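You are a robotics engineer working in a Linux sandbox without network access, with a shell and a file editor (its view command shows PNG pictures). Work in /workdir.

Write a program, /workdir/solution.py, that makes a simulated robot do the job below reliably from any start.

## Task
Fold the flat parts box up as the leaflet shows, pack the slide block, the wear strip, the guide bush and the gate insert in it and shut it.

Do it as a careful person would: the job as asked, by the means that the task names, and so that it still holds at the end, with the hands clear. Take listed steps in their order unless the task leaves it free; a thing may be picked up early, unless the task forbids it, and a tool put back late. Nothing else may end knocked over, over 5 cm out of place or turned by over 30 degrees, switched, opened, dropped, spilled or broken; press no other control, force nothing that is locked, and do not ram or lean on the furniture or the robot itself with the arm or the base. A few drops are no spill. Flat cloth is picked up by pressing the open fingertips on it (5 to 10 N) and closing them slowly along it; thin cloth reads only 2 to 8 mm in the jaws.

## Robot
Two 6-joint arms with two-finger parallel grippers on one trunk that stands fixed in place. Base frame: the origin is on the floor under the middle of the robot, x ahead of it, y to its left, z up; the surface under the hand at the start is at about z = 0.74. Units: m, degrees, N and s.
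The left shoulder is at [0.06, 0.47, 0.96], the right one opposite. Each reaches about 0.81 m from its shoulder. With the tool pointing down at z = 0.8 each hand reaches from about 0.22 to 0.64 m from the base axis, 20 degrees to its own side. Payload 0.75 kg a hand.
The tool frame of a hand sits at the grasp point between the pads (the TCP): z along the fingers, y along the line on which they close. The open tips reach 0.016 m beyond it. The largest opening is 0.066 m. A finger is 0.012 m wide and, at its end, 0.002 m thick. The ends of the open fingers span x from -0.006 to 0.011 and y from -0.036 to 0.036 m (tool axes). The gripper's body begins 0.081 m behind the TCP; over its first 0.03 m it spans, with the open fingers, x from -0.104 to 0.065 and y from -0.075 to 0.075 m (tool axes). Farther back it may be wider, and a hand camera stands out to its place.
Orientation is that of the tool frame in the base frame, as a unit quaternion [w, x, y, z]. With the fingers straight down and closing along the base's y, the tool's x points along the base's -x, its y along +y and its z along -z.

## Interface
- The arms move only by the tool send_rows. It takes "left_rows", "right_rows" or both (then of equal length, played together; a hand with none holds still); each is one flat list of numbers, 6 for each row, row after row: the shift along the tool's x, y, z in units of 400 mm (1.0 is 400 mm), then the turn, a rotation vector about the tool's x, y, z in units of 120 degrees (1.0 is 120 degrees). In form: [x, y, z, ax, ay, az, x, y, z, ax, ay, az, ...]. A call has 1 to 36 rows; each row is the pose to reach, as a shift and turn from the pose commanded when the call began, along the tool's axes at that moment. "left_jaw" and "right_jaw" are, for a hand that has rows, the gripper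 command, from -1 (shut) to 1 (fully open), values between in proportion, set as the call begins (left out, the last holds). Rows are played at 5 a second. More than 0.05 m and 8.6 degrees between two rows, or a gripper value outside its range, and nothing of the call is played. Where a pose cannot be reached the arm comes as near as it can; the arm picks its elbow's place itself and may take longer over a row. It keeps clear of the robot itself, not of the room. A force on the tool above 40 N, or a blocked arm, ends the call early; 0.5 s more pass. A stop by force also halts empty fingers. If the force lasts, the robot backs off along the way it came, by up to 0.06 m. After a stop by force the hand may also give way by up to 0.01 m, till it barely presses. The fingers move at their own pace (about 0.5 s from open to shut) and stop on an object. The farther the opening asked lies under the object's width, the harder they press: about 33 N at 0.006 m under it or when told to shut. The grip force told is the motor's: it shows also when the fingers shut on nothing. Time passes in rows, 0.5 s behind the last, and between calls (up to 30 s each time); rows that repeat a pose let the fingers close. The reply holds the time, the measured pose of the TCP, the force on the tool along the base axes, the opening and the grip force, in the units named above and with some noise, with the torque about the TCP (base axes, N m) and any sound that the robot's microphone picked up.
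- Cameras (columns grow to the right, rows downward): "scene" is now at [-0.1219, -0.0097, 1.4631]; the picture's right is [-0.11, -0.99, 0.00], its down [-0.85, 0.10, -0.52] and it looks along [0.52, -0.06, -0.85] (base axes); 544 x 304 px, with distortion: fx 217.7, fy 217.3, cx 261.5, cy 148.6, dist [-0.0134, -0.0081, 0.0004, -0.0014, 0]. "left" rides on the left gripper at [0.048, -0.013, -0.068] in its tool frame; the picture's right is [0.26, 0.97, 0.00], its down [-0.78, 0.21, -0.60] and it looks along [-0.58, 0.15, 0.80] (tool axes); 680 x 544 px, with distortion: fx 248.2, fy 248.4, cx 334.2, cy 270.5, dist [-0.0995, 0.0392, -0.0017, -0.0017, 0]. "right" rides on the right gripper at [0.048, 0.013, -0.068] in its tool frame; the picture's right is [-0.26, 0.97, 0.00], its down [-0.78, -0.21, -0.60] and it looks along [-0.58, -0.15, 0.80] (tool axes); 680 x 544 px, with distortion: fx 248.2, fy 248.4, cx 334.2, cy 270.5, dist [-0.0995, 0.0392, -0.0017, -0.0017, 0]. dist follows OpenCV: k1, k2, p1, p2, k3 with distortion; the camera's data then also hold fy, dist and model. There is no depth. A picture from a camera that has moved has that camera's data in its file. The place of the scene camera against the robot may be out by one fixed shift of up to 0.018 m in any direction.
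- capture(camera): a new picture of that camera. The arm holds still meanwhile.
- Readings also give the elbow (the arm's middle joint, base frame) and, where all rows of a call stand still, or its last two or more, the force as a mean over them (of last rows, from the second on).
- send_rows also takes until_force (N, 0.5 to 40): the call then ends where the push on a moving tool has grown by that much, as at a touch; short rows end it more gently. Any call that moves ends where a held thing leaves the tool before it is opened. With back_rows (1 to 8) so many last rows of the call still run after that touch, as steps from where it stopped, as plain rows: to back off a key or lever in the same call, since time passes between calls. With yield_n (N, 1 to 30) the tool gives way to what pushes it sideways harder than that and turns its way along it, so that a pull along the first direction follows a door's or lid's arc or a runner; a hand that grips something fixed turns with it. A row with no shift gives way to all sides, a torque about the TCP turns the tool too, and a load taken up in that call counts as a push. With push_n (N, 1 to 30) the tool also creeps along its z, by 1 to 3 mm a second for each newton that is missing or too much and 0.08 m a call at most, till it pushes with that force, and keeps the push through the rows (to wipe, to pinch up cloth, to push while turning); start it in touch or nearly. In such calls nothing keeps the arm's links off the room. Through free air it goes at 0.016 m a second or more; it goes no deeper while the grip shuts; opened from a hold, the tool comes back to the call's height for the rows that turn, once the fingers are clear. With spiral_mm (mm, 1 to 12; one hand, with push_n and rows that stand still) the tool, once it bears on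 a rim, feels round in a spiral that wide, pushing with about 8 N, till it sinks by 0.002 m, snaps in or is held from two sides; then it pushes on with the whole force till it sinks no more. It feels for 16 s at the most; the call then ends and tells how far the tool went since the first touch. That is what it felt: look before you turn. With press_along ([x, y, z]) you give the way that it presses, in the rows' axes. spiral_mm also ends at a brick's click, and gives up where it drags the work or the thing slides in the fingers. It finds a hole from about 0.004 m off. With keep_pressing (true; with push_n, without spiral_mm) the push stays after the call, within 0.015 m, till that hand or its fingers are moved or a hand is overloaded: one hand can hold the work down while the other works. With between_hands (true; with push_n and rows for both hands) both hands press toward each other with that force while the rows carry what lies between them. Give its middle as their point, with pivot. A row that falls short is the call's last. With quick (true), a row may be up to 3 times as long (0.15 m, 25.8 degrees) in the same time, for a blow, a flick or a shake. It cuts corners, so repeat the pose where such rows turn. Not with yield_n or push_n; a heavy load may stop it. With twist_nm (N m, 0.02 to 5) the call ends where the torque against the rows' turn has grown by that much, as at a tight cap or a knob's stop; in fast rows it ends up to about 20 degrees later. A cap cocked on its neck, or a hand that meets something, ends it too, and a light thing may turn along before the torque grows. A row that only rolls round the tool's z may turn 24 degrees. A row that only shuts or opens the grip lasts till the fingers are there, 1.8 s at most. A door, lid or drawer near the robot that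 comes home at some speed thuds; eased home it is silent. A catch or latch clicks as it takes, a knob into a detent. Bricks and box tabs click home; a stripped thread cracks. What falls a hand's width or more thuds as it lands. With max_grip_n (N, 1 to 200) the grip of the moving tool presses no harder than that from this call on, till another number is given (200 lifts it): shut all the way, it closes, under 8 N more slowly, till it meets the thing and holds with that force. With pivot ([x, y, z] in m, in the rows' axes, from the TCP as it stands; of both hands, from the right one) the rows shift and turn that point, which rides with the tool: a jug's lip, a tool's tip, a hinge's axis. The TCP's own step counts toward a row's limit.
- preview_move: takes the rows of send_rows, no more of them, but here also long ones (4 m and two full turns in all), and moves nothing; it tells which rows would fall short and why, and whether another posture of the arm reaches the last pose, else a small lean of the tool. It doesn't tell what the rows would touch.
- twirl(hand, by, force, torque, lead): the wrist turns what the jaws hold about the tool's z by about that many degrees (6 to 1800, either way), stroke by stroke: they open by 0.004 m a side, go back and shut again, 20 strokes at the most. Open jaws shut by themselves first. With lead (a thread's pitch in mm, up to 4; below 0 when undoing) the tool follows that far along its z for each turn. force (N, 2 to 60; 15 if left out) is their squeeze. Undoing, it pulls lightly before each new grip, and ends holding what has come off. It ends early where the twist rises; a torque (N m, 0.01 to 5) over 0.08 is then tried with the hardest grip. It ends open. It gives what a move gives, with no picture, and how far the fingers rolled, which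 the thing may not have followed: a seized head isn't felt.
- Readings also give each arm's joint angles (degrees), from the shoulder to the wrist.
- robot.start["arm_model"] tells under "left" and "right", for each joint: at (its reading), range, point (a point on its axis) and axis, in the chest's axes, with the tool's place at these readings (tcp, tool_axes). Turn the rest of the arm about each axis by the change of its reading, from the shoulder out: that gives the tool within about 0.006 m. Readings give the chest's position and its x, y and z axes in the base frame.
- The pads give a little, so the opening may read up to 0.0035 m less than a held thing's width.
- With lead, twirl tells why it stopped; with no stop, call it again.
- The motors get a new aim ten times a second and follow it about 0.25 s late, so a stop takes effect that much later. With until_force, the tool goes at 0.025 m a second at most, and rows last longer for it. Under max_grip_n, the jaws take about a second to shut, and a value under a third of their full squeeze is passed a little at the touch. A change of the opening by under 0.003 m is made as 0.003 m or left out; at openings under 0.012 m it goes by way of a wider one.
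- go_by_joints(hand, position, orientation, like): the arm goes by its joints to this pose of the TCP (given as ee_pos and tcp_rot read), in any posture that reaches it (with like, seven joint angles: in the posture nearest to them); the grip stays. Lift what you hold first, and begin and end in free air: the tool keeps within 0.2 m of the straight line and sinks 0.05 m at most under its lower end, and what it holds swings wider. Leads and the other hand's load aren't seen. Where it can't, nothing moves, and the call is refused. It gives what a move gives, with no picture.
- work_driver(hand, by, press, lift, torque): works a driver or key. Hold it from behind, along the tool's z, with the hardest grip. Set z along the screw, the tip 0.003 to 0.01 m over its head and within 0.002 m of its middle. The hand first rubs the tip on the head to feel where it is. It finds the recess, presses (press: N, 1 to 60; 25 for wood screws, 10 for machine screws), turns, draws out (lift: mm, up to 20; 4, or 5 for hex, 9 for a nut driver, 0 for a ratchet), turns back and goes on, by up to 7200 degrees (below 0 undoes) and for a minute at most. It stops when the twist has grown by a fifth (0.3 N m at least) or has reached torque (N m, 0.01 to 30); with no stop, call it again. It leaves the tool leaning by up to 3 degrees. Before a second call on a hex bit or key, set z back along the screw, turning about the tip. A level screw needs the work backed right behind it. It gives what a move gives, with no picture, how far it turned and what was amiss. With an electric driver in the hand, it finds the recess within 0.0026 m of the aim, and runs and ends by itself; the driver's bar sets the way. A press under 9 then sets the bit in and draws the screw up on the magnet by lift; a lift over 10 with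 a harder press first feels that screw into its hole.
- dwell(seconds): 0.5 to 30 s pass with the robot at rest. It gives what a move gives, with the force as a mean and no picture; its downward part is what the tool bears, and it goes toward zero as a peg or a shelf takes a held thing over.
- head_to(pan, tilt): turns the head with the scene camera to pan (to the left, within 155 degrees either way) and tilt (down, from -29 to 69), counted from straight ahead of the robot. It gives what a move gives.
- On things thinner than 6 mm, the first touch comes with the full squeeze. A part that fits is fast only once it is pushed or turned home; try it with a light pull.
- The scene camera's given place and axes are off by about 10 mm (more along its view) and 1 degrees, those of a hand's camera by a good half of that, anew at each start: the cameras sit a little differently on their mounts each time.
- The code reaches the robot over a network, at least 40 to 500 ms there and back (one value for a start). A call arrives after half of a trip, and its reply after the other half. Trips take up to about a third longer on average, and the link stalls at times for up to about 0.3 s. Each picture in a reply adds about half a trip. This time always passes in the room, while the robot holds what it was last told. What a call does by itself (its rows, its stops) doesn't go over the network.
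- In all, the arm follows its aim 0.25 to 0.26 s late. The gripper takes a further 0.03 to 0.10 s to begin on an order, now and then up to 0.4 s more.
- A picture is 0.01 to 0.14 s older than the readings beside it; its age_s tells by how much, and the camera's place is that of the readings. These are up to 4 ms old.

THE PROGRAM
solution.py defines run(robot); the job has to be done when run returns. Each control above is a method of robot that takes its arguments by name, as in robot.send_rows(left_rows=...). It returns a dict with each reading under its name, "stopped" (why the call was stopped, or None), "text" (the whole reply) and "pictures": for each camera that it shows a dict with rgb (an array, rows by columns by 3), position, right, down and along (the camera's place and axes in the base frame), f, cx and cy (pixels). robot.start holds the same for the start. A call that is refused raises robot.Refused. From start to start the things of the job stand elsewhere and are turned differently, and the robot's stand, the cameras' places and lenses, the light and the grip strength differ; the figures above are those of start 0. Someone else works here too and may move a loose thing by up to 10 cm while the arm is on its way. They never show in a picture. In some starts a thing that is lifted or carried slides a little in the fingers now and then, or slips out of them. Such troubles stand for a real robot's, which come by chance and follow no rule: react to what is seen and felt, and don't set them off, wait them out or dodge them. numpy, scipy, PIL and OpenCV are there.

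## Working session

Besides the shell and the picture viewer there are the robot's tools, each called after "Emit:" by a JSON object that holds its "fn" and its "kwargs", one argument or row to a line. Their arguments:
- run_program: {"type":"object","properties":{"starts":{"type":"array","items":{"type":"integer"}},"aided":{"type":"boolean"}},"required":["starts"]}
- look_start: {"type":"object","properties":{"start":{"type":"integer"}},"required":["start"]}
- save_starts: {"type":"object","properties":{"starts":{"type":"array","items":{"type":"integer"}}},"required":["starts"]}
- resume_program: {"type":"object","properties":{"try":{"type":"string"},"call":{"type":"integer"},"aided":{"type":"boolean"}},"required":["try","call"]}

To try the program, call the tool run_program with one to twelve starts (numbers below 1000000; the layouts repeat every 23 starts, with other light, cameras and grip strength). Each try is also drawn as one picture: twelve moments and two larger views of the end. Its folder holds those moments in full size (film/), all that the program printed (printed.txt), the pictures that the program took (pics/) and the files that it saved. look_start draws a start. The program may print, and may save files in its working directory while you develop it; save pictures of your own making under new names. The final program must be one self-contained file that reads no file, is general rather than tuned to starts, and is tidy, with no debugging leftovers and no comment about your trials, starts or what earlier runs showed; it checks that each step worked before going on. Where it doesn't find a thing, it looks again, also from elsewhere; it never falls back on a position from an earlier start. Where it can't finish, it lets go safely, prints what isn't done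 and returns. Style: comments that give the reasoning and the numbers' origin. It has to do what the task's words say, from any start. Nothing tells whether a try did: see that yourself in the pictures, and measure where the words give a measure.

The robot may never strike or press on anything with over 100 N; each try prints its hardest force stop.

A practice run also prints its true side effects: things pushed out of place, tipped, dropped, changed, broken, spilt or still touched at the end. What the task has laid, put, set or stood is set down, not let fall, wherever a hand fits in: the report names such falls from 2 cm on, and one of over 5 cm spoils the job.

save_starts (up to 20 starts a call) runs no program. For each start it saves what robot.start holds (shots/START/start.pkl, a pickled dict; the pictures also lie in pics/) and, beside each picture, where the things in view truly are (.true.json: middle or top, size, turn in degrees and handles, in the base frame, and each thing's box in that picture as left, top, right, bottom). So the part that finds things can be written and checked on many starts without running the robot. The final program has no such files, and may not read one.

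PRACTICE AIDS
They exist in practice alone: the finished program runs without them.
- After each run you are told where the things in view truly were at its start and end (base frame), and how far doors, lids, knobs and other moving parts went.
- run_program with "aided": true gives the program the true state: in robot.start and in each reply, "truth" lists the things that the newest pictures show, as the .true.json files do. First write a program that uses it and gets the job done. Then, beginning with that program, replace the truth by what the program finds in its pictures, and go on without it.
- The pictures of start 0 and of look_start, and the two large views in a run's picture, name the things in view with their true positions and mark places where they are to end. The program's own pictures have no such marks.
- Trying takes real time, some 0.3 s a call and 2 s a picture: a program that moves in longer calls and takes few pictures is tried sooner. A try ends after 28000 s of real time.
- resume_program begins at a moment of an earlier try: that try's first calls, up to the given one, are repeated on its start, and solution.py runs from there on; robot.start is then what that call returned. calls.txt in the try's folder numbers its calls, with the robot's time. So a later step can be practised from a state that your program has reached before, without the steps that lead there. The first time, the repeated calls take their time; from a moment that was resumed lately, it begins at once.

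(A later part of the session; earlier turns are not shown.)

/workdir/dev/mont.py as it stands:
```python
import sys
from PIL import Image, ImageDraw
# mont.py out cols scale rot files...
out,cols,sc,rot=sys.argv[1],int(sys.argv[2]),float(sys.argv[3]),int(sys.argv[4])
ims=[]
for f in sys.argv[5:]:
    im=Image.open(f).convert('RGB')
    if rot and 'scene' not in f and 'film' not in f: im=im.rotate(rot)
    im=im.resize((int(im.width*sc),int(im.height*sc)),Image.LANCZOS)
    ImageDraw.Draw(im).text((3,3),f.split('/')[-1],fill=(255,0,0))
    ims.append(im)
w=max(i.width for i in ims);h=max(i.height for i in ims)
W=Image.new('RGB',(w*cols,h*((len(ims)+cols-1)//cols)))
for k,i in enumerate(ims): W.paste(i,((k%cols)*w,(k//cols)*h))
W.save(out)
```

```bash
cd /workdir && for s in 23 25 26 31 33 35 36 37 41 44; do python3 dev/show.py 76:$s 8 8 | grep -E "^==|w34|w33|w2[0-9] |w1[0-9] |w[0-9] |pressed|eased|STOP|SOUND|MISHAP" | awk '/^==/{n=0} {n++; if(n<=22) print}' | cut -c1-130; done
```

```text
== 076_start23
 [382 -171 741 y-77 t0] B[-74 51] A[-45 69] w33 [0 -6 1]
 [382 -171 741 y-77 t0] RS=83 WT=9 IW=108 B[-76 47. ] A[-42 47] w33 [0 -6 1]
 [382 -171 741 y-77 t0] RS=86 FW=90 WT=16 IW=126 RFE=90 B[-71 35] A[-49 36] w22 [0 -6 1]
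 [382 -171 741 y-77 t0] WT=42 B[-71 23] A[-56 23] w15 [0 -7 1]
 [382 -171 741 y-77 t0] RS=88 WT=55 IW=123 B[-71. 20.] A[-62 20] w8 [0 -7 1]
 pressed [384 -171 742 y-78 t1] WT=60 IW=119 LBE=84 8 [2 -8 20] [1 -1 0]
 eased [384 -170 742 y-78 t1] WT=68 IW=112 9 [3 -8 20. ] [2 -2 1]
 slid [383 -170 742 y-78 t1] WT=78 IW=102 B[-72 6] A[-62 6] w9 [4 -9 19] [-1 1 5]
 SOUND 438 heard: click, click
 opened [384 -168 742 y-77 t0] WT=81 IW=98 B[-69 26] A[-57 26] w12 [3 -7 22. ]
== 076_start25
 [383 -170 741 y-78 t0] B[-75 51. ] A[-46 69] w34 [-2 -7 0]
 [383 -170 741 y-78 t0] RS=86 WT=9 IW=112 B[-79 46] A[-45 47] w34 [-2. -7 0]
 [383 -170 741 y-78 t0] RS=89 FW=90 WT=13 IW=137 RFE=90 B[-71 33] A[-51 34] w19 [-1 -7 0]
 [383 -169 741 y-78 t0] WT=29 IW=133 B[-70 25] A[-53 25] w16 [-1 -7 0]
 [383 -169 741 y-78 t0] WT=47 IW=127 B[-70. 22] A[-59. 22] w11 [-1 -7 0]
 pressed [385 -170 743 y-79 t1] WT=61 IW=119 LBE=85 8 [3 -7 20] [1 -2 -0]
 eased [385 -169 743 y-79 t1] 8 [2 -7 21] [1 -2 -0]
 slid [384 -169 742 y-79 t0] WT=70 IW=110 RBE=83 B[-70 7] A[-60 7] w9 [2 -7 21] [-1 1 8]
 opened [384 -169 742 y-79 t0] IW=108 B[-70 25] A[-58 25] w12 [3 -6 22]
 eased [385 -169 742 y-79 t0] 9 [2 -5 23] [1 -3 0]
 slid [385 -168 742 y-79 t0] B[-69 9] A[-58 9] w10 [3 -6 23] [-2. 0 11]
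 opened [385 -168 742 y-79 t0] B[-70. 26] A[-57 26] w12 [2 -5 23]
 pressed [385 -167 742 y-78 t1] LS=88 WT=62 IW=117 8 [1 -7 21] [2 -2 -0]
 eased [385 -167 743 y-78 t1] 8 [2. -7. 21] [2 -3 -0]
 SOUND 617 heard: click, click
 slid [384 -167 742 y-78 t0] WT=83 IW=97 B[-69 7] A[-60 7] w9 [5 -10. 20. ] [-0 1 9]
 opened [384 -167 742 y-78 t0] B[-70. 26] A[-57 26] w12 [4 -8 20]
== 076_start26
 [373 -172 742 y-77 t0] B[-74 51. ] A[-45. 69] w34 [-1 -6 0]
 [373 -172 741 y-77 t0] RS=84 FW=86 WT=5 IW=113 B[-78. 47] A[-43 47] w34 [-0 -6 0]
 [373 -172 741 y-77 t0] RS=87 FW=90 WT=13 IW=132 RFE=90 B[-71 34] A[-50. 34] w21 [-0 -6 0]
 [373 -172 741 y-77 t0] WT=33 IW=128 B[-71 24. ] A[-53 24] w18 [-1. -6 0]
 [373 -172 741 y-77 t0] WT=50 IW=124 B[-71. 20] A[-60 20] w10 [-1. -7. 0]
 pressed [375 -172 743 y-78 t1] WT=60 IW=120 LBE=84 8 [2 -6 22] [0 -3 -0]
 eased [375 -171 742 y-78 t1] WT=64 IW=115 8 [2 -7. 21] [0 -3 0. ]
 slid [375 -171 742 y-78 t0] WT=70 IW=110 B[-70 7. ] A[-61 7. ] w9 [1 -6. 22] [-2 0 7]
 opened [377 -168 742 y-77 t0] IW=108 B[-67 28] A[-55 28] w12 [2 -6 22]
 eased [377 -168 742 y-76 t0] 9 [2 -5 23] [0 -4 0]
 slid [376 -168 742 y-77 t0] B[-67 10] A[-57 10] w10 [1 -6. 23] [-2 1 11]
 opened [376 -168 742 y-77 t0] B[-68. 28] A[-55 28] w12 [1 -5 24]
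 pressed [376 -168 742 y-77 t0] LS=88 WT=64 IW=116 8 [-0 -3 22. ] [0 -3 -0]
 eased [376 -168 742 y-77 t0] 8 [0 -2 22] [0 -4 -0]
 SOUND 588 heard: click, click
 slid [375 -169 742 y-78 t0] RS=89 WT=84 IW=96 B[-69 6] A[-60 6] w9 [0 -4 22] [-0 -0 8]
 opened [375 -168 742 y-77 t0] B[-69 26] A[-56 26] w12 [0 -4 23]
== 076_start31
 [378 -184 741 y-78 t0] IW=76 B[-73 50] A[-45 68] w33 [-2 -5 1]
 [378 -183 741 y-78 t0] RS=88 WT=8 IW=116 B[-78 47] A[-44 47] w33 [-2 -6 1]
 [377 -183 741 y-78 t0] RS=90 FW=90 WT=10 IW=139 RFE=90 B[-70. 34.] A[-48 34] w21 [-2 -6. 1]
 [377 -183 741 y-78 t0] WT=35 IW=131 B[-68 24] A[-53 25. ] w15 [-1 -5 1]
 [377 -183 741 y-78 t0] WT=56 IW=123 B[-69 20] A[-60 20] w8 [-1 -6. 1]
 pressed [378 -183 742 y-79 t1] WT=60 IW=119 LBE=86 8 [3 -9 19] [1 -4 -0]
 eased [378 -182 743 y-79 t1] 8 [3 -8 20] [1 -4 -0]
 slid [378 -182 742 y-79 t0] WT=67 IW=113 B[-67 19] A[-59. 19] w8 [4. -10 18] [-11 -5 35]
 opened [378 -182 745 y-79 t2] RS=88 WT=69 IW=109 B[-68 22] A[-58 22] w10 [2 -3 26. ]
 eased [378 -182 745 y-79 t2] IW=104 12 [2 -6 23] [1 -7 -0]
 slid [377 -181 741 y-79 t0] LS=88 B[-69 6] A[-56 7] w13 [1 -5 23] [-2 0 10]
 opened [378 -184 750 y-79 t5] IW=106 B[-69. 20] A[-55 20] w13 [-0 0 29]
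 STOP stopped in row 3 (right hand): the held thing left the tool; 
 pressed [382 -183 754 y-80 t7] WT=65 IW=115 8 [0 -6 26] [0 -2 -2]
 eased [381 -183 754 y-80 t8] WT=72 IW=108 8 [1 -6 24] [0 -3 -2]
 SOUND 507 heard: click, click
 slid [378 -182 742 y-81 t0] WT=80 IW=100 B[-70 10] A[-60 10] w9 [4 -11. 21] [-3 0. 9]
 opened [379 -180 742 y-80 t0] B[-67 30] A[-55 30] w11 [3 -9 22]
== 076_start33
 [367 -171 741 y-78 t0] FW=87 B[-73 50] A[-45. 69] w34 [-0 -7 0]
 [367 -171 741 y-78 t0] RS=85 FW=85 WT=9 IW=111 B[-79. 47] A[-45 47] w33 [-0 -7 0]
 [367 -171 741 y-78 t0] RS=88 FW=90 WT=15 IW=133 RFE=90 B[-72. 34] A[-51 35. ] w20 [-0 -7 0]
 [367 -171 741 y-78 t0] WT=42 IW=127 B[-71 22] A[-57. 23] w14 [-0 -7 0]
 [367 -170 741 y-78 t0] WT=54 IW=123 B[-71 19] A[-62. 19] w9 [-0 -7 0]
 pressed [368 -170 742 y-78 t1] WT=60 IW=119 LBE=86 8 [2 -8. 22] [1 -1 -1]
 eased [368 -170 742 y-78 t1] 8 [3 -8 22] [1 -1 -1]
 slid [368 -169 742 y-78 t0] WT=70 IW=110 B[-71 8] A[-61 8] w9 [4 -8 22] [1 3 7]
 opened [369 -168 742 y-78 t0] B[-70 26] A[-57 26] w12 [4 -7 22]
 eased [368 -168 742 y-78 t0] 9 [3 -7 23] [1 -2 -0]
 slid [368 -168 742 y-78 t0] B[-70 9] A[-59 9] w10 [4 -7 23] [-2 -0 13]
 opened [368 -168 742 y-78 t0] B[-70 27] A[-57 27] w12 [4. -7. 24]
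 pressed [368 -167 742 y-78 t0] LS=88 WT=65 IW=115 8 [3 -10 20. ] [1 -1 -1]
 eased [367 -168 742 y-79 t1] WT=69 IW=111 9 [4 -11 19] [1 -1 -0]
 SOUND 508 heard: click, click
 slid [367 -166 742 y-79 t0] WT=83 IW=98 B[-71 8] A[-61 8] w9 [4. -10 21. ] [-0 1 9]
 opened [367 -166 742 y-78 t0] B[-70 26] A[-58 26] w12 [5 -9 20]
== 076_start35
 [378 -172 741 y-77 t0] FW=85 IW=71 LBE=93 B[-74 49] A[-46 67] w33 [-0 -5 -0]
 [378 -172 741 y-77 t0] RS=83 FW=87 WT=10 IW=107 B[-76 47. ] A[-43 47] w33 [-0 -5 -0]
 [378 -172 741 y-77 t0] RS=85 FW=90 WT=18 IW=123 RFE=90 B[-71 36. ] A[-49 36] w22 [-0 -6. -0]
 [378 -172 741 y-77 t0] RS=87 WT=43 IW=125 B[-71 20] A[-56 21] w15 [-0 -6. -0]
 [378 -172 741 y-77 t0] WT=56 IW=123 B[-71 18] A[-62 18] w8 [-0 -6 -0]
 pressed [380 -171 743 y-78 t1] WT=60 IW=119 LBE=85 8 [3 -7 20] [0 -1 0]
 eased [380 -171 743 y-78 t1] 8 [3 -8 21] [1. -2 0]
 slid [380 -171 742 y-78 t1] WT=66 IW=114 B[-70 17] A[-62 17] w8 [3 -9 19] [-9 -4 30]
 opened [381 -168 742 y-77 t0] WT=70 IW=108 B[-68 27] A[-56 27] w11 [3 -7 22]
 eased [381 -168 742 y-77 t0] 9 [2 -6 23. ] [0 -4 1]
 slid [380 -169 742 y-77 t0] B[-69 9] A[-58 9] w10 [3 -7 24] [-2. -0 10]
 opened [380 -169 742 y-77 t0] B[-69 26] A[-57 27. ] w12 [2 -6. 23]
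 pressed [381 -169 742 y-78 t1] LS=88 WT=64 IW=116 8 [2 -4 20] [1 -3 0]
 eased [381 -168 742 y-78 t1] 8 [1 -4 20] [1 -4 0]
 SOUND 624 heard: click, click
 slid [380 -168 742 y-79 t0] RS=89 WT=85 IW=95 B[-70 7] A[-61. 7] w9 [2 -6 20] [-0 1 6]
 opened [380 -168 742 y-79 t0] B[-71. 26] A[-58 26] w12 [2 -5 21]
== 076_start36
 [369 -176 741 y-77 t0] FW=85 B[-75 50] A[-47 68] w33 [-0 -6 1]
 [369 -176 741 y-77 t0] RS=86 WT=9 IW=113 B[-79 45] A[-45 46] w33 [-0 -6 1]
 [369 -176 741 y-77 t0] RS=89 FW=90 WT=13 IW=136 B[-72 33. ] A[-51 33] w21 [0. -6 1]
 [369 -176 741 y-77 t0] WT=38 IW=129 B[-71 20] A[-56 20] w15 [-0 -6 1]
 [369 -176 741 y-77 t0] WT=52 IW=124 B[-71 18] A[-61 18] w9 [0 -6 1]
 pressed [371 -176 742 y-79 t1] WT=60 IW=120 LBE=84 8 [3 -8 23] [0 -1 -0]
 eased [371 -175 743 y-79 t1] 8 [1 -6. 22] [0 -1 -0]
 slid [370 -175 742 y-79 t0] WT=69 IW=111 B[-71 5] A[-62 5] w9 [1 -5 21] [-1 1 6]
 opened [372 -173 742 y-78 t0] IW=109 B[-69 27] A[-58 27] w11 [1 -3 23]
 eased [372 -173 742 y-77 t0] 9 [2 -4 24] [0 -3 0]
 slid [371 -173 742 y-78 t0] B[-69 8] A[-59 8] w10 [1 -5 25] [-1 1 13]
 opened [371 -173 742 y-78 t0] WT=72 IW=107 B[-69 26] A[-57 26] w12 [1 -5 23]
 pressed [371 -173 742 y-78 t1] LS=90 WT=67 IW=113 8 [2 -10 20] [1 -3 0]
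 eased [370 -172 743 y-78 t1] 8 [3. -9 20] [2 -3 0]
 SOUND 558 heard: click, click
 slid [370 -172 742 y-78 t0] WT=84 IW=97 B[-71 7] A[-62 7] w9 [4 -11 19] [-1 0 8]
 opened [370 -172 742 y-78 t0] B[-71 26] A[-58 26] w12 [4 -9 20]
== 076_start37
 [373 -170 741 y-77 t0] FW=87 B[-73 51] A[-45 69] w33 [-1 -6 0]
 [373 -170 741 y-77 t0] RS=85 FW=85 WT=10 IW=110 LBE=92 B[-77 47] A[-44. 47] w33 [-1 -6 0]
 [373 -170 741 y-77 t0] RS=88 FW=90 WT=14 IW=133 B[-71 33] A[-50. 33] w22 [-1 -6 0]
 [373 -169 741 y-77 t0] WT=41 IW=127 B[-70 21] A[-56. 22] w14 [-1 -6 0]
 [373 -169 741 y-77 t0] WT=56 IW=123 B[-70 19] A[-61 19] w8 [-1 -7 0]
 pressed [374 -170 742 y-78 t1] WT=60 IW=120 LBE=84 8 [3 -8 21] [1 -1 0]
 eased [374 -170 742 y-78 t1] 8 [3 -7 22] [1 -2. 0]
 slid [374 -169 742 y-78 t0] WT=69 IW=111 B[-70 7] A[-60 7] w9 [3 -6 22] [-1 3 5]
 opened [376 -167 742 y-76 t0] WT=71 IW=107 B[-67 27] A[-55 27] w12 [2 -7 21]
 eased [376 -167 742 y-77 t0] 8 [3. -6 22] [1 -3 1]
 SOUND 528 heard: click, click
 slid [376 -166 742 y-76 t1] WT=84 IW=97 B[-67. 16] A[-58. 16] w9 [4. -9 20] [-5 -2 24]
 opened [375 -167 742 y-77 t0] B[-68 27] A[-56 27] w11 [2 -7. 21]
== 076_start41
 [377 -166 741 y-78 t0] IW=71 B[-74 50] A[-45 69] w34 [-2 -6 0]
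 [377 -166 741 y-78 t0] RS=86 FW=83 WT=9 IW=111 RFE=89 B[-78 47] A[-43 48] w34 [-2 -6 0]
 [377 -166 741 y-78 t0] RS=89 FW=90 WT=13 IW=136 B[-71. 34] A[-50 35] w20 [-2 -6 0]
 [377 -166 741 y-78 t0] WT=35 IW=130 B[-69 25] A[-54 25] w15 [-2 -6 0]
 [377 -166 741 y-78 t0] WT=48 IW=126 B[-69 23] A[-58 23] w10 [-2 -6 0]
 pressed [380 -165 742 y-79 t1] WT=60 IW=120 LBE=85 8 [3 -9 21. ] [1 -2 -0]
 eased [380 -165 742 y-79 t1] 8 [3 -8 21] [1 -2 -0]
 SOUND 501 heard: click, click
 slid [379 -164 742 y-79 t1] WT=80 IW=100 B[-68 7] A[-58 7] w9 [4 -10 19] [-1 0 8]
 opened [380 -163 742 y-79 t0] B[-67 26] A[-54 26] w12 [3 -10 22. ]
== 076_start44
 [356 -170 741 y-84 t0] B[-73 50] A[-44 69] w34 [-1 -4 -1]
 [356 -170 741 y-84 t0] RS=85 FW=84 WT=11 IW=109 LBE=93 B[-79. 46] A[-44 47. ] w34 [-1 -4 -1]
 [355 -170 741 y-84 t0] RS=88 FW=90 WT=16 IW=133 B[-72 33. ] A[-51 33] w20 [-1 -4 -1]
 [355 -170 741 y-84 t0] WT=41 IW=127 B[-71 22] A[-56 22] w15 [-1 -4 -1]
 [355 -170 741 y-84 t0] WT=55 IW=123 B[-71 19. ] A[-62 19. ] w9 [-1 -4 -1]
 pressed [357 -170 742 y-84 t1] WT=60 IW=119 LBE=86 8 [1 -7 22] [2 -3. -1]
 eased [356 -170 742 y-84 t1] 8 [2 -7. 23] [2 -3 -1]
 slid [356 -169 742 y-84 t0] WT=70 IW=110 B[-71 8] A[-62 8] w9 [2 -9 23] [0 2 7. ]
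 opened [356 -169 742 y-84 t0] IW=108 B[-71 27] A[-59 27] w12 [4 -7 23]
 eased [356 -169 742 y-84 t0] 9 [2 -6 25. ] [2 -4 -0]
 slid [356 -169 742 y-84 t0] B[-71 8] A[-61 8] w10 [2 -6 25. ] [-2 -0 10]
 opened [356 -169 742 y-84 t0] B[-71 26] A[-59 26] w12 [1 -5 24]
 pressed [357 -169 742 y-85 t0] LS=88 WT=64 IW=116 8 [5 -14 19] [1 -3 -1]
 eased [356 -168 743 y-85 t1] WT=69 IW=111 9 [5 -13 19] [2 -4 -0]
 SOUND 516 heard: click, click
 slid [356 -168 742 y-85 t0] WT=82 IW=98 B[-72 7. ] A[-62 7. ] w9 [3 -8 21] [-0 -0 6]
 opened [356 -168 742 y-85 t0] B[-72 26] A[-59 27. ] w12 [4 -9. 20]
```

```bash
cd /workdir && python3 dev/show.py 76:33 12 17 | cut -c1-170; ls runs/076_start33 | grep -v "^v0" | head -40
```

```text
== 076_start33
STEP 12 raise the back wall call 694 t=1036 real 2213
 lift
 grip 1.9 [1. 0.6 1.6] [330 -138 742 y-161 t1] RBE=85 LID=4 [0. 2.9 0. ] gap 134
 [330 -137 741 y-161 t0] BW=79 RBE=89 LBE=89 LID=10 [-1 4 -2] gap 39
 [331 -137 742 y-161 t0] RBE=85 LBE=86 LID=2 [0 -0 -1] gap 131
 seen 720 fit 0.96 doubt 1 err -1 -2 0 | [331 -136 y-161] BW=30
STEP 13 pack the slide block call 720 t=1078 real 2303
 parts 724 strip 0.87 [-226 -145 20] e3 z0 | insert 0.86 [-156 -200 10] e3 z-10 | block 0.83 [-211 -270 21] e3 z0 | bush 0.81 [-284 -211 21] e1 z0
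 parts 727 block 0.85 [-211 -270 21] e3 z0 | insert 0.85 [-155 -203 20] e3 z0 | strip 0.83 [-227 -144 20] e2 z0 | bush 0.79 [-282 -210 21] e2 z0
 parts 730 block 0.85 [-211 -269 21] e2 z0 | bush 0.80 [-284 -210 21] e1 z0
 ease 1 room 4 w 32 lean 28
 width 31 [0 -2 -2]
 MISHAP the slide block is not in the jaws
 parts 754 insert 0.87 [-153 -200 10] e4 z-10 | block 0.86 [-206 -274 21] e2 z0 | bush 0.79 [-280 -212 21] e2 z0
 parts 757 block 0.87 [-206 -275 21] e2 z0 | insert 0.84 [-154 -204 20] e2 z0 | bush 0.81 [-281 -213 21] e2 z0
 parts 760 block 0.88 [-206 -273 21] e2 z0 | bush 0.80 [-282 -210 21] e2 z0
 ease 2 room 2 w 32 lean 34
 width 31 [-2. 0 -2]
 carried 31 [-0 -1 2]
 down 31 [-3 3 -9] [-8 18 7]
 parts 784 block 0.89 [-36 29 12] e1 z3
STEP 14 pack the wear strip call 784 t=1175 real 2486
 parts 787 strip 0.86 [-225 -145 20] e2 z0 | bush 0.81 [-289 -213 10] e8 z-11 | insert 0.77 [-146 -175 10] e2 z-10
 parts 790 strip 0.87 [-226 -145 20] e1 z0 | insert 0.79 [-144 -176 20] e1 z0 | bush 0.78 [-281 -212 21] e1 z0
 parts 793 strip 0.87 [-227 -146 20] e1 z0 | bush 0.85 [-285 -213 21] e4 z0
 ease 2 room 2 w 28 lean 28
 width 27 [-2 -2 -0]
 carried 27 [0 -0 1]
 down 27 [-0 2 -8] [-6 17 7]
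 parts 809 block 0.82 [-35 29 12] e1 z3 | strip 0.80 [35 25 11] e2 z3
STEP 15 pack the guide bush call 809 t=1215 real 2556
 parts 812 bush 0.78 [-280 -211 21] e2 z0
 parts 815 bush 0.78 [-281 -212 21] e1 z0
 parts 818 bush 0.80 [-282 -211 21] e0 z0
 ease 11 room 6 w 36 lean 24
 width 35 [-2 -1 -1]
 carried 34 [0 -1 0]
 down 34 [-0 -1 -2] [-7 15. 3]
 parts 842 strip 0.85 [34 22 11] e3 z3 | bush 0.84 [-35 -30 12] e1 z3 | block 0.82 [-35 27 12] e1 z3
STEP 16 pack the gate insert call 842 t=1263 real 2650
 parts 845 insert 0.86 [-143 -173 10] e3 z-10 | bush 0.83 [-34 -31 10] e1 z1
 parts 848 bush 0.83 [-34 -31 10] e1 z1 | insert 0.83 [-143 -175 20] e1 z0
 parts 851 insert 0.88 [-143 -174 20] e2 z0
 ease 13 room 6 w 34 lean 24
 width 33 [-0 0 -0]
 carried 33 [-1 -0 0]
 down 33 [-2. 1. 0] [-0 0. 1]
 parts 874 bush 0.86 [-34 -30 12] e1 z3 | strip 0.85 [36 22 11] e3 z3 | insert 0.85 [33 -27 11] e1 z3 | block 0.81 [-34 27 12] e2 z3
STEP 17 shut the lid call 874 t=1309 real 2736
 seen 881 fit 0.15 err -16 140 6 WRONG | [326 -289 y-175] WT=80
 seen 884 fit 0.07 err -24 161 3 WRONG | [326 -289 y-175]
 seen 893 fit 0.18 err -17 130 -1 WRONG | [326 -289 y-175]
 seen 893 fit 0.09 doubt 8 err 48 113 24 BW-21 FLAP+30 RBE-30 LFE-3 LBE-30 LW+4 WRONG | [326 -289 y-175]
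 search 0.58
 shut
 [329 -239 775 y-171 t28] BW=90 RBE=90 LBE=90 [-4. 2 -0]
 pinch [319 -186 772 y179 t26] [0. 3. 1] 48.3
 pinch [320 -183 767 y180 t21] LID=14 [-0 3 0] 44.8
 pinch [321 -182 764 y-180 t19] LID=25 [-1 4 0] 40.3
 pinch [320 -182 763 y180 t17] LID=33 [-1. 2 0] 36.1
 pinch [319 -182 761 y180 t16] LID=40 [0 1 0] 31.2
 [319 -177 754 y-180 t10] LID=53 [-0 4 0] [-5 -10 2]
 [319 -170 747 y180 t5] LID=64 [-0 4 -0] [-5 -11. 2]
 [319 -168 742 y180 t1] LID=70 [0 3 0] [-6 -8 3]
 [318 -159 741 y179 t0] LID=55 [0 1 -4]
 seen 954 fit 0.16 doubt 0 err -8 -157 -0 BW+38 LID+58 FLAP+29 WRONG | [320 -160 y179] BW=49 RBE=86 LBE=86 LID=35
 seen 957 fit 0.18 doubt 0 err -1 -92 0 BW+38 LID+45 FLAP+33 WRONG | [320 -160 y179]
 seen 966 fit 0.21 doubt 2 err -3 -87 -1 BW+8 LID+10 WRONG | [320 -160 y179]
 seen 966 fit 0.20 doubt 8 err -3 -89 -1 BW+37 LID+43 FLAP+33 RFE+21 RBE+28 RW+29 LFE-5 LBE+6 LW-22 WRONG | [320 -160 y179]
 search 0.39
 seen 977 fit 0.53 doubt 0 err -1 -58 0 BW+40 LID+52 FLAP+29 WRONG | [320 -160 y179]
 seen 977 fit 0.42 doubt 8 err 11 -55 0 BW+37 LID+44 FLAP+33 RBE-7 RW-30 LFE+30 LBE-8 LW-14 WRONG | [320 -160 y179]
GAVE UP shut the lid the box cannot be made out
END FAILED t=1567 real 3400 [319 -159 741 y179 t0] RS=89 LS=89 BW=49 RBE=86 LBE=86 LID=35 FLAP=56 RW=95 LW=93
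calls.txt
film
film.png
log.txt
meta.pkl
pics
printed.txt
solution.py
step01.ck
step02.ck
step03.ck
step04.ck
step05.ck
step06.ck
step07.ck
step08.ck
step09.ck
step10.ck
step11.ck
step12.ck
step13.ck
step14.ck
step15.ck
step16.ck
step17.ck
```

```bash
cd /workdir && python3 dev/show.py 76:31 11 13 | cut -c1-170 | head -70; grep -n "passed its limit" runs/076_start34/printed.txt | head -3; grep -n "def news" -A12 dev/dbg.py
```

```text
== 076_start31
STEP 11 fold the flap call 639 t=1005 real 2256
 slide to [330 -220 y-156] R
 seen 642 fit 0.89 err 0 1 -0 | [314 -332 y-67]
 grip 1.7 [1.1 0.5 1.3] seen 657 fit 0.93 err 1 0 -1 | [328.0 -221.0 y-155.0]
 pump flap
 seen 677 fit 0.95 doubt 1 err 2 -1 -1 | [340 -172 y-162] FLAP=34
 bend flap
 grip 5.3 [-0.5 -1.8 -2. ] risen 2.0 [-0.3 -4.4 -2.2]
 seen 699 fit 0.96 doubt 0 err 1 0 -0 | [345 -181 y-162] FLAP=58
STEP 12 raise the back wall call 699 t=1099 real 2459
 tight stand 0.02
 slide to [315 -160 y-170] R
 seen 702 fit 0.93 err 2 0 -0 | [345 -181 y-162]
 grip 1.7 [-0.2 0.5 0.8] seen 715 fit 0.93 err 2 0 -0 | [314.0 -160.0 y-170.0]
 tight stand 0.29
 lift
 grip 1.7 [1.7 0.9 2.2] [316 -152 742 y-170 t0] LID=3 [-0.5 3.7 1.1] gap 108
 [317 -152 741 y-169 t0] BW=84 RBE=89 LBE=89 LID=5 [-2 4 -2] gap 39
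 [317 -152 741 y-169 t0] RBE=85 LBE=86 [-1 0 -0] gap 105
 seen 741 fit 0.94 doubt 1 err 2 -1 -1 | [314 -158 y-169] BW=33
STEP 13 pack the slide block call 741 t=1171 real 2617
 parts 745 insert 0.83 [-76 -145 20] e8 z0 | bush 0.76 [-161 -237 10] e13 z-11 | block 0.74 [-165 -148 10] e137 z-11
 parts 748 insert 0.83 [-75 -145 20] e7 z0 | strip 0.80 [-165 -154 20] e7 z0 | bush 0.75 [-158 -240 21] e10 z0
 parts 751 block 0.82 [-67 -231 21] e9 z0 | bush 0.78 [-167 -236 10] e19 z-11
 parts 754 block 0.80 [-66 -231 21] e8 z0 | bush 0.78 [-158 -240 21] e10 z0 | strip 0.74 [-165 -154 20] e7 z0 | insert 0.73 [-75 -144 20] e8 z0
 MISHAP the slide block and its place are not both within reach
 tight stand 0.37
 parts 765 block 0.86 [-66 -231 21] e8 z0 | strip 0.83 [-165 -155 20] e6 z0 | insert 0.79 [-75 -145 20] e7 z0 | bush 0.75 [-157 -241 21] e8 z0
 parts 768 block 0.86 [-66 -231 21] e8 z0 | strip 0.81 [-165 -156 20] e6 z0 | insert 0.79 [-75 -145 20] e7 z0 | bush 0.76 [-157 -241 21] e8 z0
 MISHAP the slide block and its place are not both within reach
 tight stand 0.38
 parts 779 block 0.86 [-69 -230 10] e11 z-11 | strip 0.83 [-166 -155 20] e7 z0 | insert 0.79 [-75 -144 20] e7 z0 | bush 0.75 [-158 -240 21] e9 z0
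 parts 782 block 0.85 [-66 -231 21] e8 z0 | strip 0.78 [-166 -156 20] e7 z0 | insert 0.78 [-75 -145 20] e7 z0 | bush 0.76 [-158 -240 21] e9 z0
 MISHAP the slide block and its place are not both within reach
 tight stand 0.39
 parts 793 block 0.86 [-66 -231 21] e8 z0 | strip 0.82 [-166 -154 20] e7 z0 | insert 0.79 [-75 -145 20] e7 z0 | bush 0.76 [-157 -240 21] e8 z0
 parts 796 block 0.86 [-66 -231 21] e8 z0 | strip 0.81 [-166 -156 20] e6 z0 | insert 0.78 [-76 -146 20] e7 z0 | bush 0.76 [-157 -240 21] e8 z0
 MISHAP the slide block and its place are not both within reach
 tight stand 0.39
 parts 807 block 0.86 [-66 -231 21] e8 z0 | strip 0.83 [-165 -155 20] e6 z0 | insert 0.79 [-75 -145 20] e7 z0 | bush 0.76 [-157 -240 21] e8 z0
 parts 810 block 0.86 [-66 -231 21] e8 z0 | strip 0.81 [-165 -156 20] e6 z0 | insert 0.78 [-75 -146 20] e7 z0 | bush 0.76 [-157 -240 21] e8 z0
 MISHAP the slide block and its place are not both within reach
 tight stand 0.39
 parts 821 block 0.86 [-66 -231 21] e8 z0 | strip 0.83 [-165 -155 20] e6 z0 | insert 0.79 [-75 -144 20] e7 z0 | bush 0.76 [-158 -240 21] e9 z0
 parts 824 block 0.85 [-66 -231 21] e8 z0 | strip 0.80 [-165 -156 20] e6 z0 | insert 0.78 [-75 -146 20] e7 z0 | bush 0.76 [-157 -240 21] e8 z0
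 MISHAP the slide block and its place are not both within reach
 tight stand 0.38
 parts 835 block 0.86 [-68 -230 10] e10 z-11 | strip 0.83 [-165 -155 20] e6 z0 | insert 0.78 [-74 -146 20] e6 z0 | bush 0.76 [-157 -241 21] e8 z0
 parts 838 block 0.86 [-66 -231 21] e8 z0 | strip 0.80 [-165 -156 20] e6 z0 | insert 0.78 [-75 -146 20] e7 z0 | bush 0.76 [-157 -241 21] e8 z0
 MISHAP the slide block and its place are not both within reach
 tight stand 0.38
GAVE UP pack the slide block the slide block is not in the box
END FAILED t=1348 real 2978 [316 -151 741 y-169 t0] RS=89 LS=89 BW=33 WT=80 RBE=85 LBE=86 FLAP=58 RW=90 LW=95
1:mishap: stopped in row 1 (right hand): the force on the tool passed its limit at 40 N (the readings are from after the stop); the commanded pose is now the measured one
2:mishap: stopped in row 1 (right hand): the force on the tool passed its limit at 46 N (the readings are from after the stop); the commanded pose is now the measured one
3:pressing again: stopped in row 5 (right hand): the force on the tool passed its limit at 40 N (the readings are from after the stop); the commanded pose is now the measured one
65:def news(r): return ' / '.join(x for x in r['text'].split('\n') if x and not x.startswith(('left_','right_','time:','chest ','head pan','left joints allow','right joints allow')))[:230]
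66-def checkpoint(job,what):
67-    H=job.hands; k=[w for w,_ in job.steps()].index(what); log('STEP',k,what,'call',H.robot.n,'t=%.0f'%H.reply['time'],'real %.0f'%(time.time()-T0))
68-    if job.bench is None: return
69-    d=dict(step=k,n=H.robot.n,key=np.r_[H.left.joints,H.right.joints],arms=[{**vars(a),'goal':vars(a.goal)} for a in H.arms],box=bdict(job.box),bare=np.packbits(job.bench.distance>0),
70-           more={k:v for k,v in vars(job).items() if k not in ('hands','box','bench','views')},all=H.robot.all)
71-    open('step%02d.ck'%k,'wb').write(zlib.compress(pickle.dumps(d))); dump(job)
72-T0=time.time()
73-def begin(job,robot):
74-    JOB[0]=job; H=job.hands; H.robot=Count(robot)
75-    if robot.start['time']<1: return job,0
76-    key=np.r_[H.left.joints,H.right.joints]
77-    d=min((pickle.loads(zlib.decompress(base64.b64decode(c))) for c in CK.values()),key=lambda d:np.abs(d['key']-key).max()); log('resumed, key off %.2f deg'%(np.abs(d['key']-key).max()/DEG))
```

```bash
cd /workdir && sed -n '870,886p' runs/076_start33/calls.txt | cut -c1-260; grep -n "STEP 17" -B6 -A6 runs/076_start33/log.txt | cut -c1-250; ls runs/076_start33/v08[5-9]* ; cat runs/076_start33/printed.txt | cut -c1-200 | tail
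```

```text
870 1304.5 s send_rows
871 1305.6 s send_rows
872 1307.7 s send_rows
873 1308.8 s send_rows
874 1309.0 s capture
875 1311.6 s go_by_joints
876 1313.3 s go_by_joints
877 1314.2 s send_rows
878 1314.4 s capture
879 1316.0 s go_by_joints
880 1316.9 s send_rows
881 1317.1 s capture
882 1320.7 s go_by_joints
883 1321.6 s send_rows
884 1321.9 s capture
885 1330.0 s go_by_joints
886 1330.9 s send_rows
256-  parts 851 insert 0.88 [-143 -174 20] e2 z0
257-  ease 13 room 6 w 34 lean 24
258-   width 33.8 [-0.9  0.3 -0.7]
259-   carried 33.8 [-1.1 -0.2  0.6]
260-   down 33.8 [-2.   1.   0.1] [-0.3  0.   1.5]
261-  parts 874 bush 0.86 [-34 -30 12] e1 z3 | strip 0.85 [36 22 11] e3 z3 | insert 0.85 [33 -27 11] e1 z3 | block 0.81 [-34 27 12] e2 z3
262:STEP 17 shut the lid call 874 t=1309 real 2736
263-  seen 881 fit 0.15 err -16 140 6  WRONG | [326.7 -289.3 y-175.0] RS=89 LS=89 BW=30 FW=90 WT=80 IW=98 RBE=85 LBE=86 RFE=90 LFE=90 FLAP=57 RW=95 LW=93
264-  seen 884 fit 0.07 err -24 161 3  WRONG | [326.7 -289.3 y-175.0] RS=89 LS=89 BW=30 FW=90 WT=80 IW=98 RBE=85 LBE=86 RFE=90 LFE=90 FLAP=57 RW=95 LW=93
265-  seen 893 fit 0.18 err -17 130 -1  WRONG | [326.7 -289.3 y-175.0] RS=89 LS=89 BW=30 FW=90 WT=80 IW=98 RBE=85 LBE=86 RFE=90 LFE=90 FLAP=57 RW=95 LW=93
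266-  seen 893 fit 0.09 doubt 8.0 err 48 113 24 BW-21 FLAP+30 RBE-30 LFE-3 LBE-30 LW+4 WRONG | [326.7 -289.3 y-175.0] RS=89 LS=89 BW=30 FW=90 WT=80 IW=98 RBE=85 LBE=86 RFE=90 LFE=90 FLAP=57 RW=95 LW=93
267-   search 0.58
268-  seen 904 fit 0.96 err -0 -1 -0   | [326.7 -289.3 y-175.0]
runs/076_start33/v0851.jpg
runs/076_start33/v0874.jpg
runs/076_start33/v0878.jpg
runs/076_start33/v0881.jpg
runs/076_start33/v0884.jpg
runs/076_start33/v0887.jpg
runs/076_start33/v0890.jpg
runs/076_start33/v0893.jpg
runs/076_start33/v0895.jpg
runs/076_start33/v0898.jpg
mishap: stopped in row 2 (right hand): the force on the tool passed its limit at 40 N (the readings are from after the stop); the commanded pose is now the measured one
mishap: the slide block is not in the jaws
Stopped: the box cannot be made out. Not done: shut the lid.
```

View /workdir/runs/076_start33/film.png

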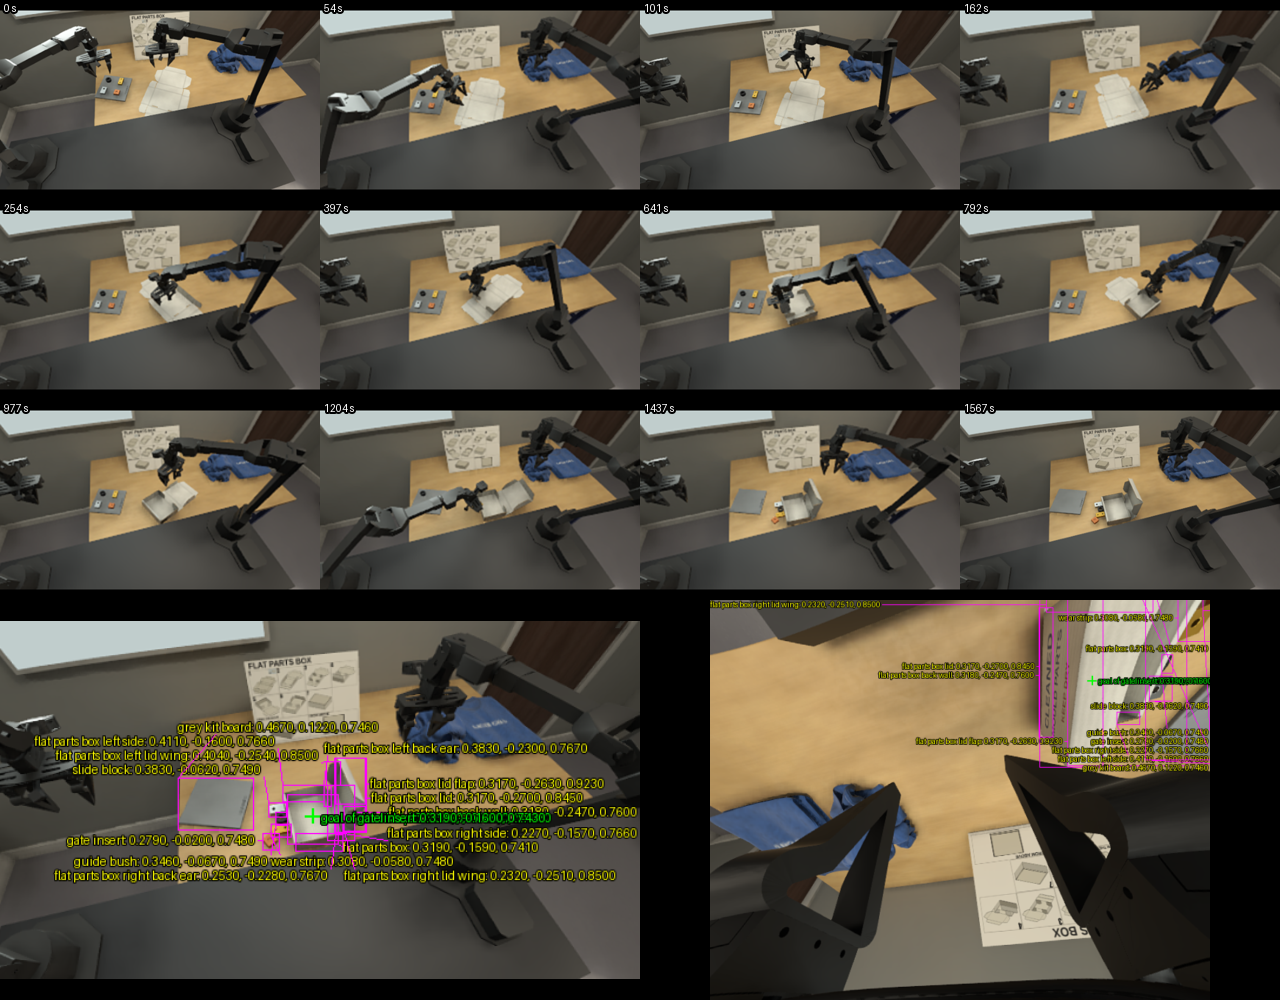

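```bash
cd /workdir && python3 dev/show.py 76:33 13 13 -v | cut -c1-200; ls runs/076_start33/v07[2-9]* runs/076_start33/v080*; python3 dev/mont.py /tmp/m.jpg 4 0.5 0 runs/076_start33/v0{751,760,784,809}.jpg runs/076_start33/v0{748,754,757,787}.jpg
```

```text
== 076_start33
STEP 13 pack the slide block call 720 t=1078 real 2303
 parts 724 strip 0.87 [-226 -145 20] e3 z0 | insert 0.86 [-156 -200 10] e3 z-10 | block 0.83 [-211 -270 21] e3 z0 | bush 0.81 [-284 -211 21] e1 z0
 parts 727 block 0.85 [-211 -270 21] e3 z0 | insert 0.85 [-155 -203 20] e3 z0 | strip 0.83 [-227 -144 20] e2 z0 | bush 0.79 [-282 -210 21] e2 z0
 parts 730 block 0.85 [-211 -269 21] e2 z0 | bush 0.80 [-284 -210 21] e1 z0
 ease 1 room 4 w 32 lean 28
 width 31.9 [0.3 -2.1 -2.2]
 MISHAP the slide block is not in the jaws
 seen 750 fit 0.94 err 1 -1 -0 | [331.7 -136.3 y-161.0]
 parts 754 insert 0.87 [-153 -200 10] e4 z-10 | block 0.86 [-206 -274 21] e2 z0 | bush 0.79 [-280 -212 21] e2 z0
 parts 757 block 0.87 [-206 -275 21] e2 z0 | insert 0.84 [-154 -204 20] e2 z0 | bush 0.81 [-281 -213 21] e2 z0
 parts 760 block 0.88 [-206 -273 21] e2 z0 | bush 0.80 [-282 -210 21] e2 z0
 ease 2 room 2 w 32 lean 34
 width 31.9 [-2. 0.1 -2.6]
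 carried 31.9 [-0.6 -1.6 2.6]
 down 31.9 [-3.1 3.2 -9.3] [-8.6 18.7 7.7]
 parts 784 block 0.89 [-36 29 12] e1 z3
runs/076_start33/v0720.jpg
runs/076_start33/v0724.jpg
runs/076_start33/v0727.jpg
runs/076_start33/v0730.jpg
runs/076_start33/v0747.jpg
runs/076_start33/v0750.jpg
runs/076_start33/v0754.jpg
runs/076_start33/v0757.jpg
runs/076_start33/v0760.jpg
runs/076_start33/v0784.jpg
runs/076_start33/v0787.jpg
runs/076_start33/v0790.jpg
runs/076_start33/v0793.jpg
runs/076_start33/v0809.jpgTraceback (most recent call last):
  File "/workdir/dev/mont.py", line 7, in <module>
    im=Image.open(f).convert('RGB')
       ~~~~~~~~~~^^^
    fp = builtins.open(filename, "rb")
FileNotFoundError: [Errno 2] No such file or directory: 'runs/076_start33/v0751.jpg'
```

View /tmp/m.jpg

```text
The path /tmp/m.jpg does not exist. Please provide a valid path.
```

```bash
cd /workdir && python3 dev/mont.py /tmp/m.jpg 3 0.6 0 runs/076_start33/v0{750,760,784,809,874,878}.jpg; sed -n '760,786p' runs/076_start33/calls.txt | tr '\n' ';'
```

```text
760 1143.1 s capture;761 1145.5 s send_rows;762 1146.4 s send_rows;763 1147.7 s send_rows;764 1148.6 s send_rows;765 1149.5 s send_rows;766 1150.6 s send_rows;767 1151.5 s send_rows;768 1152.6 s send_rows;769 1154.1 s send_rows;770 1158.9 s send_rows;771 1159.9 s send_rows;772 1161.0 s send_rows;773 1161.9 s send_rows;774 1162.8 s send_rows;775 1165.0 s send_rows;776 1165.9 s send_rows;777 1166.8 s send_rows;778 1167.8 s send_rows;779 1168.7 s send_rows;780 1170.7 s send_rows;781 1171.8 s send_rows;782 1174.0 s send_rows;783 1175.1 s send_rows;784 1175.3 s capture;785 1178.2 s go_by_joints;786 1179.2 s send_rows;
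```

View /tmp/m.jpg

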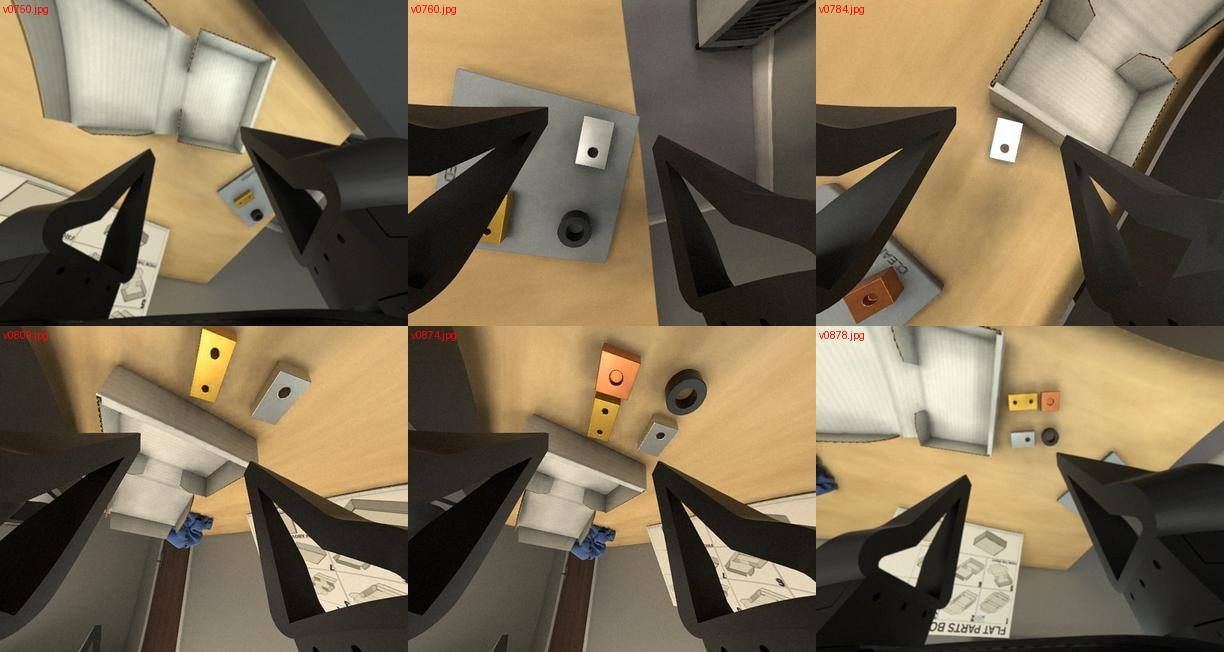

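```bash
cd /workdir && for d in runs/07[56]_*; do echo "$d $(grep -E "  ease [0-9-]+ room|   down " $d/log.txt | sed -E 's/ +/ /g; s/room [0-9-]+ w [0-9]+ //; s/down [0-9.]+ //; s/\.[0-9]*//g' | tr '\n' ' ')" | cut -c6-330; done
```

```text
075_start1  ease 8 lean 22  [-1 2 -6] [-7 12 7]  ease 8 lean 22 
075_start10 
075_start15  ease 8 lean 22  [ -1 5 -12] [-0 1 2]  ease 8 lean 22  [-1 0 -1] [-5 10 3]  ease 13 lean 12  [-2 2 -6 ] [-1 1 2]  ease 13 lean 12  ease 13 lean 12  [-0 0 -0] [ 0 -1 2 ] 
075_start17  ease 8 lean 22  [-1 0 -0] [-4 5 3]  ease 8 lean 22  [-1 1 -3] [-5 9 4]  ease 13 lean 12  [-0 -1 -0] [-5 10 4]  ease 13 lean 12  [-0 0 -1] [-1 2 1] 
075_start19  ease 4 lean 28  [-0 2 -4] [-4 10 2]  ease 4 lean 28 
075_start20  ease 7 lean 22  [-1 3 -8] [-8 13 2]  ease 8 lean 22  ease 8 lean 22  ease 8 lean 22  ease 8 lean 22  ease 8 lean 22  [-1 5 -7] [ 1 -0 1]  ease 12 lean 12  [-2 -1 -4] [-1 3 3]  ease 13 lean 12  [-2 3 -5] [-0 1 3] 
075_start22  ease 8 lean 22  [ -3 4 -12] [-4 5 2]  ease 8 lean 22  [-0 1 -3] [-6 17 4]  ease 13 lean 12  [-0 0 -2] [-4 7 5 ]  ease 13 lean 12  [-1 3 -2] [ 1 -4 5] 
075_start4  ease 7 lean 22  [-1 1 -2] [-10 17 5 ]  ease 7 lean 22  [-0 1 -2] [-4 12 2]  ease 12 lean 12  [-1 1 -7] [-6 14 13]  ease 12 lean 12  [ 0 -0 -2] [-5 13 7] 
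075_start5  ease 5 lean 34  [-0 2 -1] [-5 9 4]  ease 9 lean 28  [-0 2 -4] [-6 16 3]  ease 11 lean 24  [-0 1 -3] [-8 14 2]  ease 13 lean 18  [-0 1 -2] [-5 14 3 ] 
075_start6  ease 8 lean 28  [-1 1 -4] [-5 9 1]  ease 8 lean 28  [ 0 2 -1] [-2 7 3]  ease 13 lean 18  [-2 1 -2] [ 0 -0 2]  ease 13 lean 18  [-0 1 -2 ] [-2 6 2] 
075_start7 
075_start9  ease 7 lean 34  [-2 -0 -1] [-7 13 3]  ease 7 lean 28  [-1 1 -3] [-6 16 4]  ease 9 lean 18  [-0 -0 -1] [-7 13 5]  ease 12 lean 18  [-0 -0 -1 ] [-5 13 6] 
076_start23  ease 5 lean 22  [-1 2 -1] [ 4 -6 4]  ease 6 lean 22  [-0 1 -1] [-8 17 3]  ease 10 lean 12  [-1 -0 -3] [-6 11 2]  ease 11 lean 12  [-0 0 -3] [-5 10 4] 
076_start25  ease 7 lean 22  [ 0 0 -1] [-8 14 4]  ease 8 lean 22  [-1 2 -4] [-2 7 1]  ease 12 lean 12  [-1 3 -5] [ 1 -1 2]  ease 12 lean 12  [-0 0 -2] [-0 0 5 ] 
076_start26  ease 8 lean 22  [ 0 1 -2] [ 0 -0 1]  ease 8 lean 22  [-1 3 -8] [-7 15 1]  ease 12 lean 12  [-2 1 -5] [-0 1 2]  ease 13 lean 12  [-1 -1 -3] [-6 13 6] 
076_start31 
076_start33  ease 1 lean 28  ease 2 lean 34  [-3 3 -9] [-8 18 7]  ease 2 lean 28  [-0 2 -8] [-6 17 7]  ease 11 lean 24  [-0 -1 -2] [-7 15 3]  ease 13 lean 24  [-2 1 0] [-0 0 1] 
076_start34 
076_start35  ease 4 lean 34  [-0 1 -2] [-9 17 3]  ease 6 lean 34  [-1 1 -3] [-5 15 5]  ease 11 lean 24  [-0 1 -2] [-8 15 5]  ease 12 lean 24  ease 12 lean 24  [ -1 4 -11 ] [-2 7 2 ] 
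076_start36  ease 4 lean 28  [ 0 1 -4] [-9 19 2]  ease 5 lean 34  [-0 1 -6] [-5 16 1]  ease 10 lean 18  [ 0 0 -2 ] [-4 8 7]  ease 13 lean 24  [-0 -1 -4] [-6 15 2] 
076_start37  ease 6 lean 34  [-2 0 -5] [-7 11 2]  ease 5 lean 22  [0 1 0] [-8 19 2]  ease 14 lean 18  [-1 -0 0] [-6 12 3]  ease 10 lean 12  [ 1 0 -1] [-2 5 1] 
076_start39 
076_start41  ease 4 lean 22  [-0 1 -4] [-0 -0 1]  ease 7 lean 22  ease 7 lean 22  [-0 2 -2] [-5 10 2]  ease 12 lean 12  [-0 0 -2] [-5 11 6]  ease 12 lean 12  [-0 2 -7] [-4 14 12] 
076_start44  ease 9 lean 28  [-2 2 -4] [-3 6 2]  ease 5 lean 22  [-0 4 -8] [-0 0 0]  ease 14 lean 18  [-1 0 -3] [-6 11 5]  ease 10 lean 12  [-0 3 -3] [0 0 3] 
```

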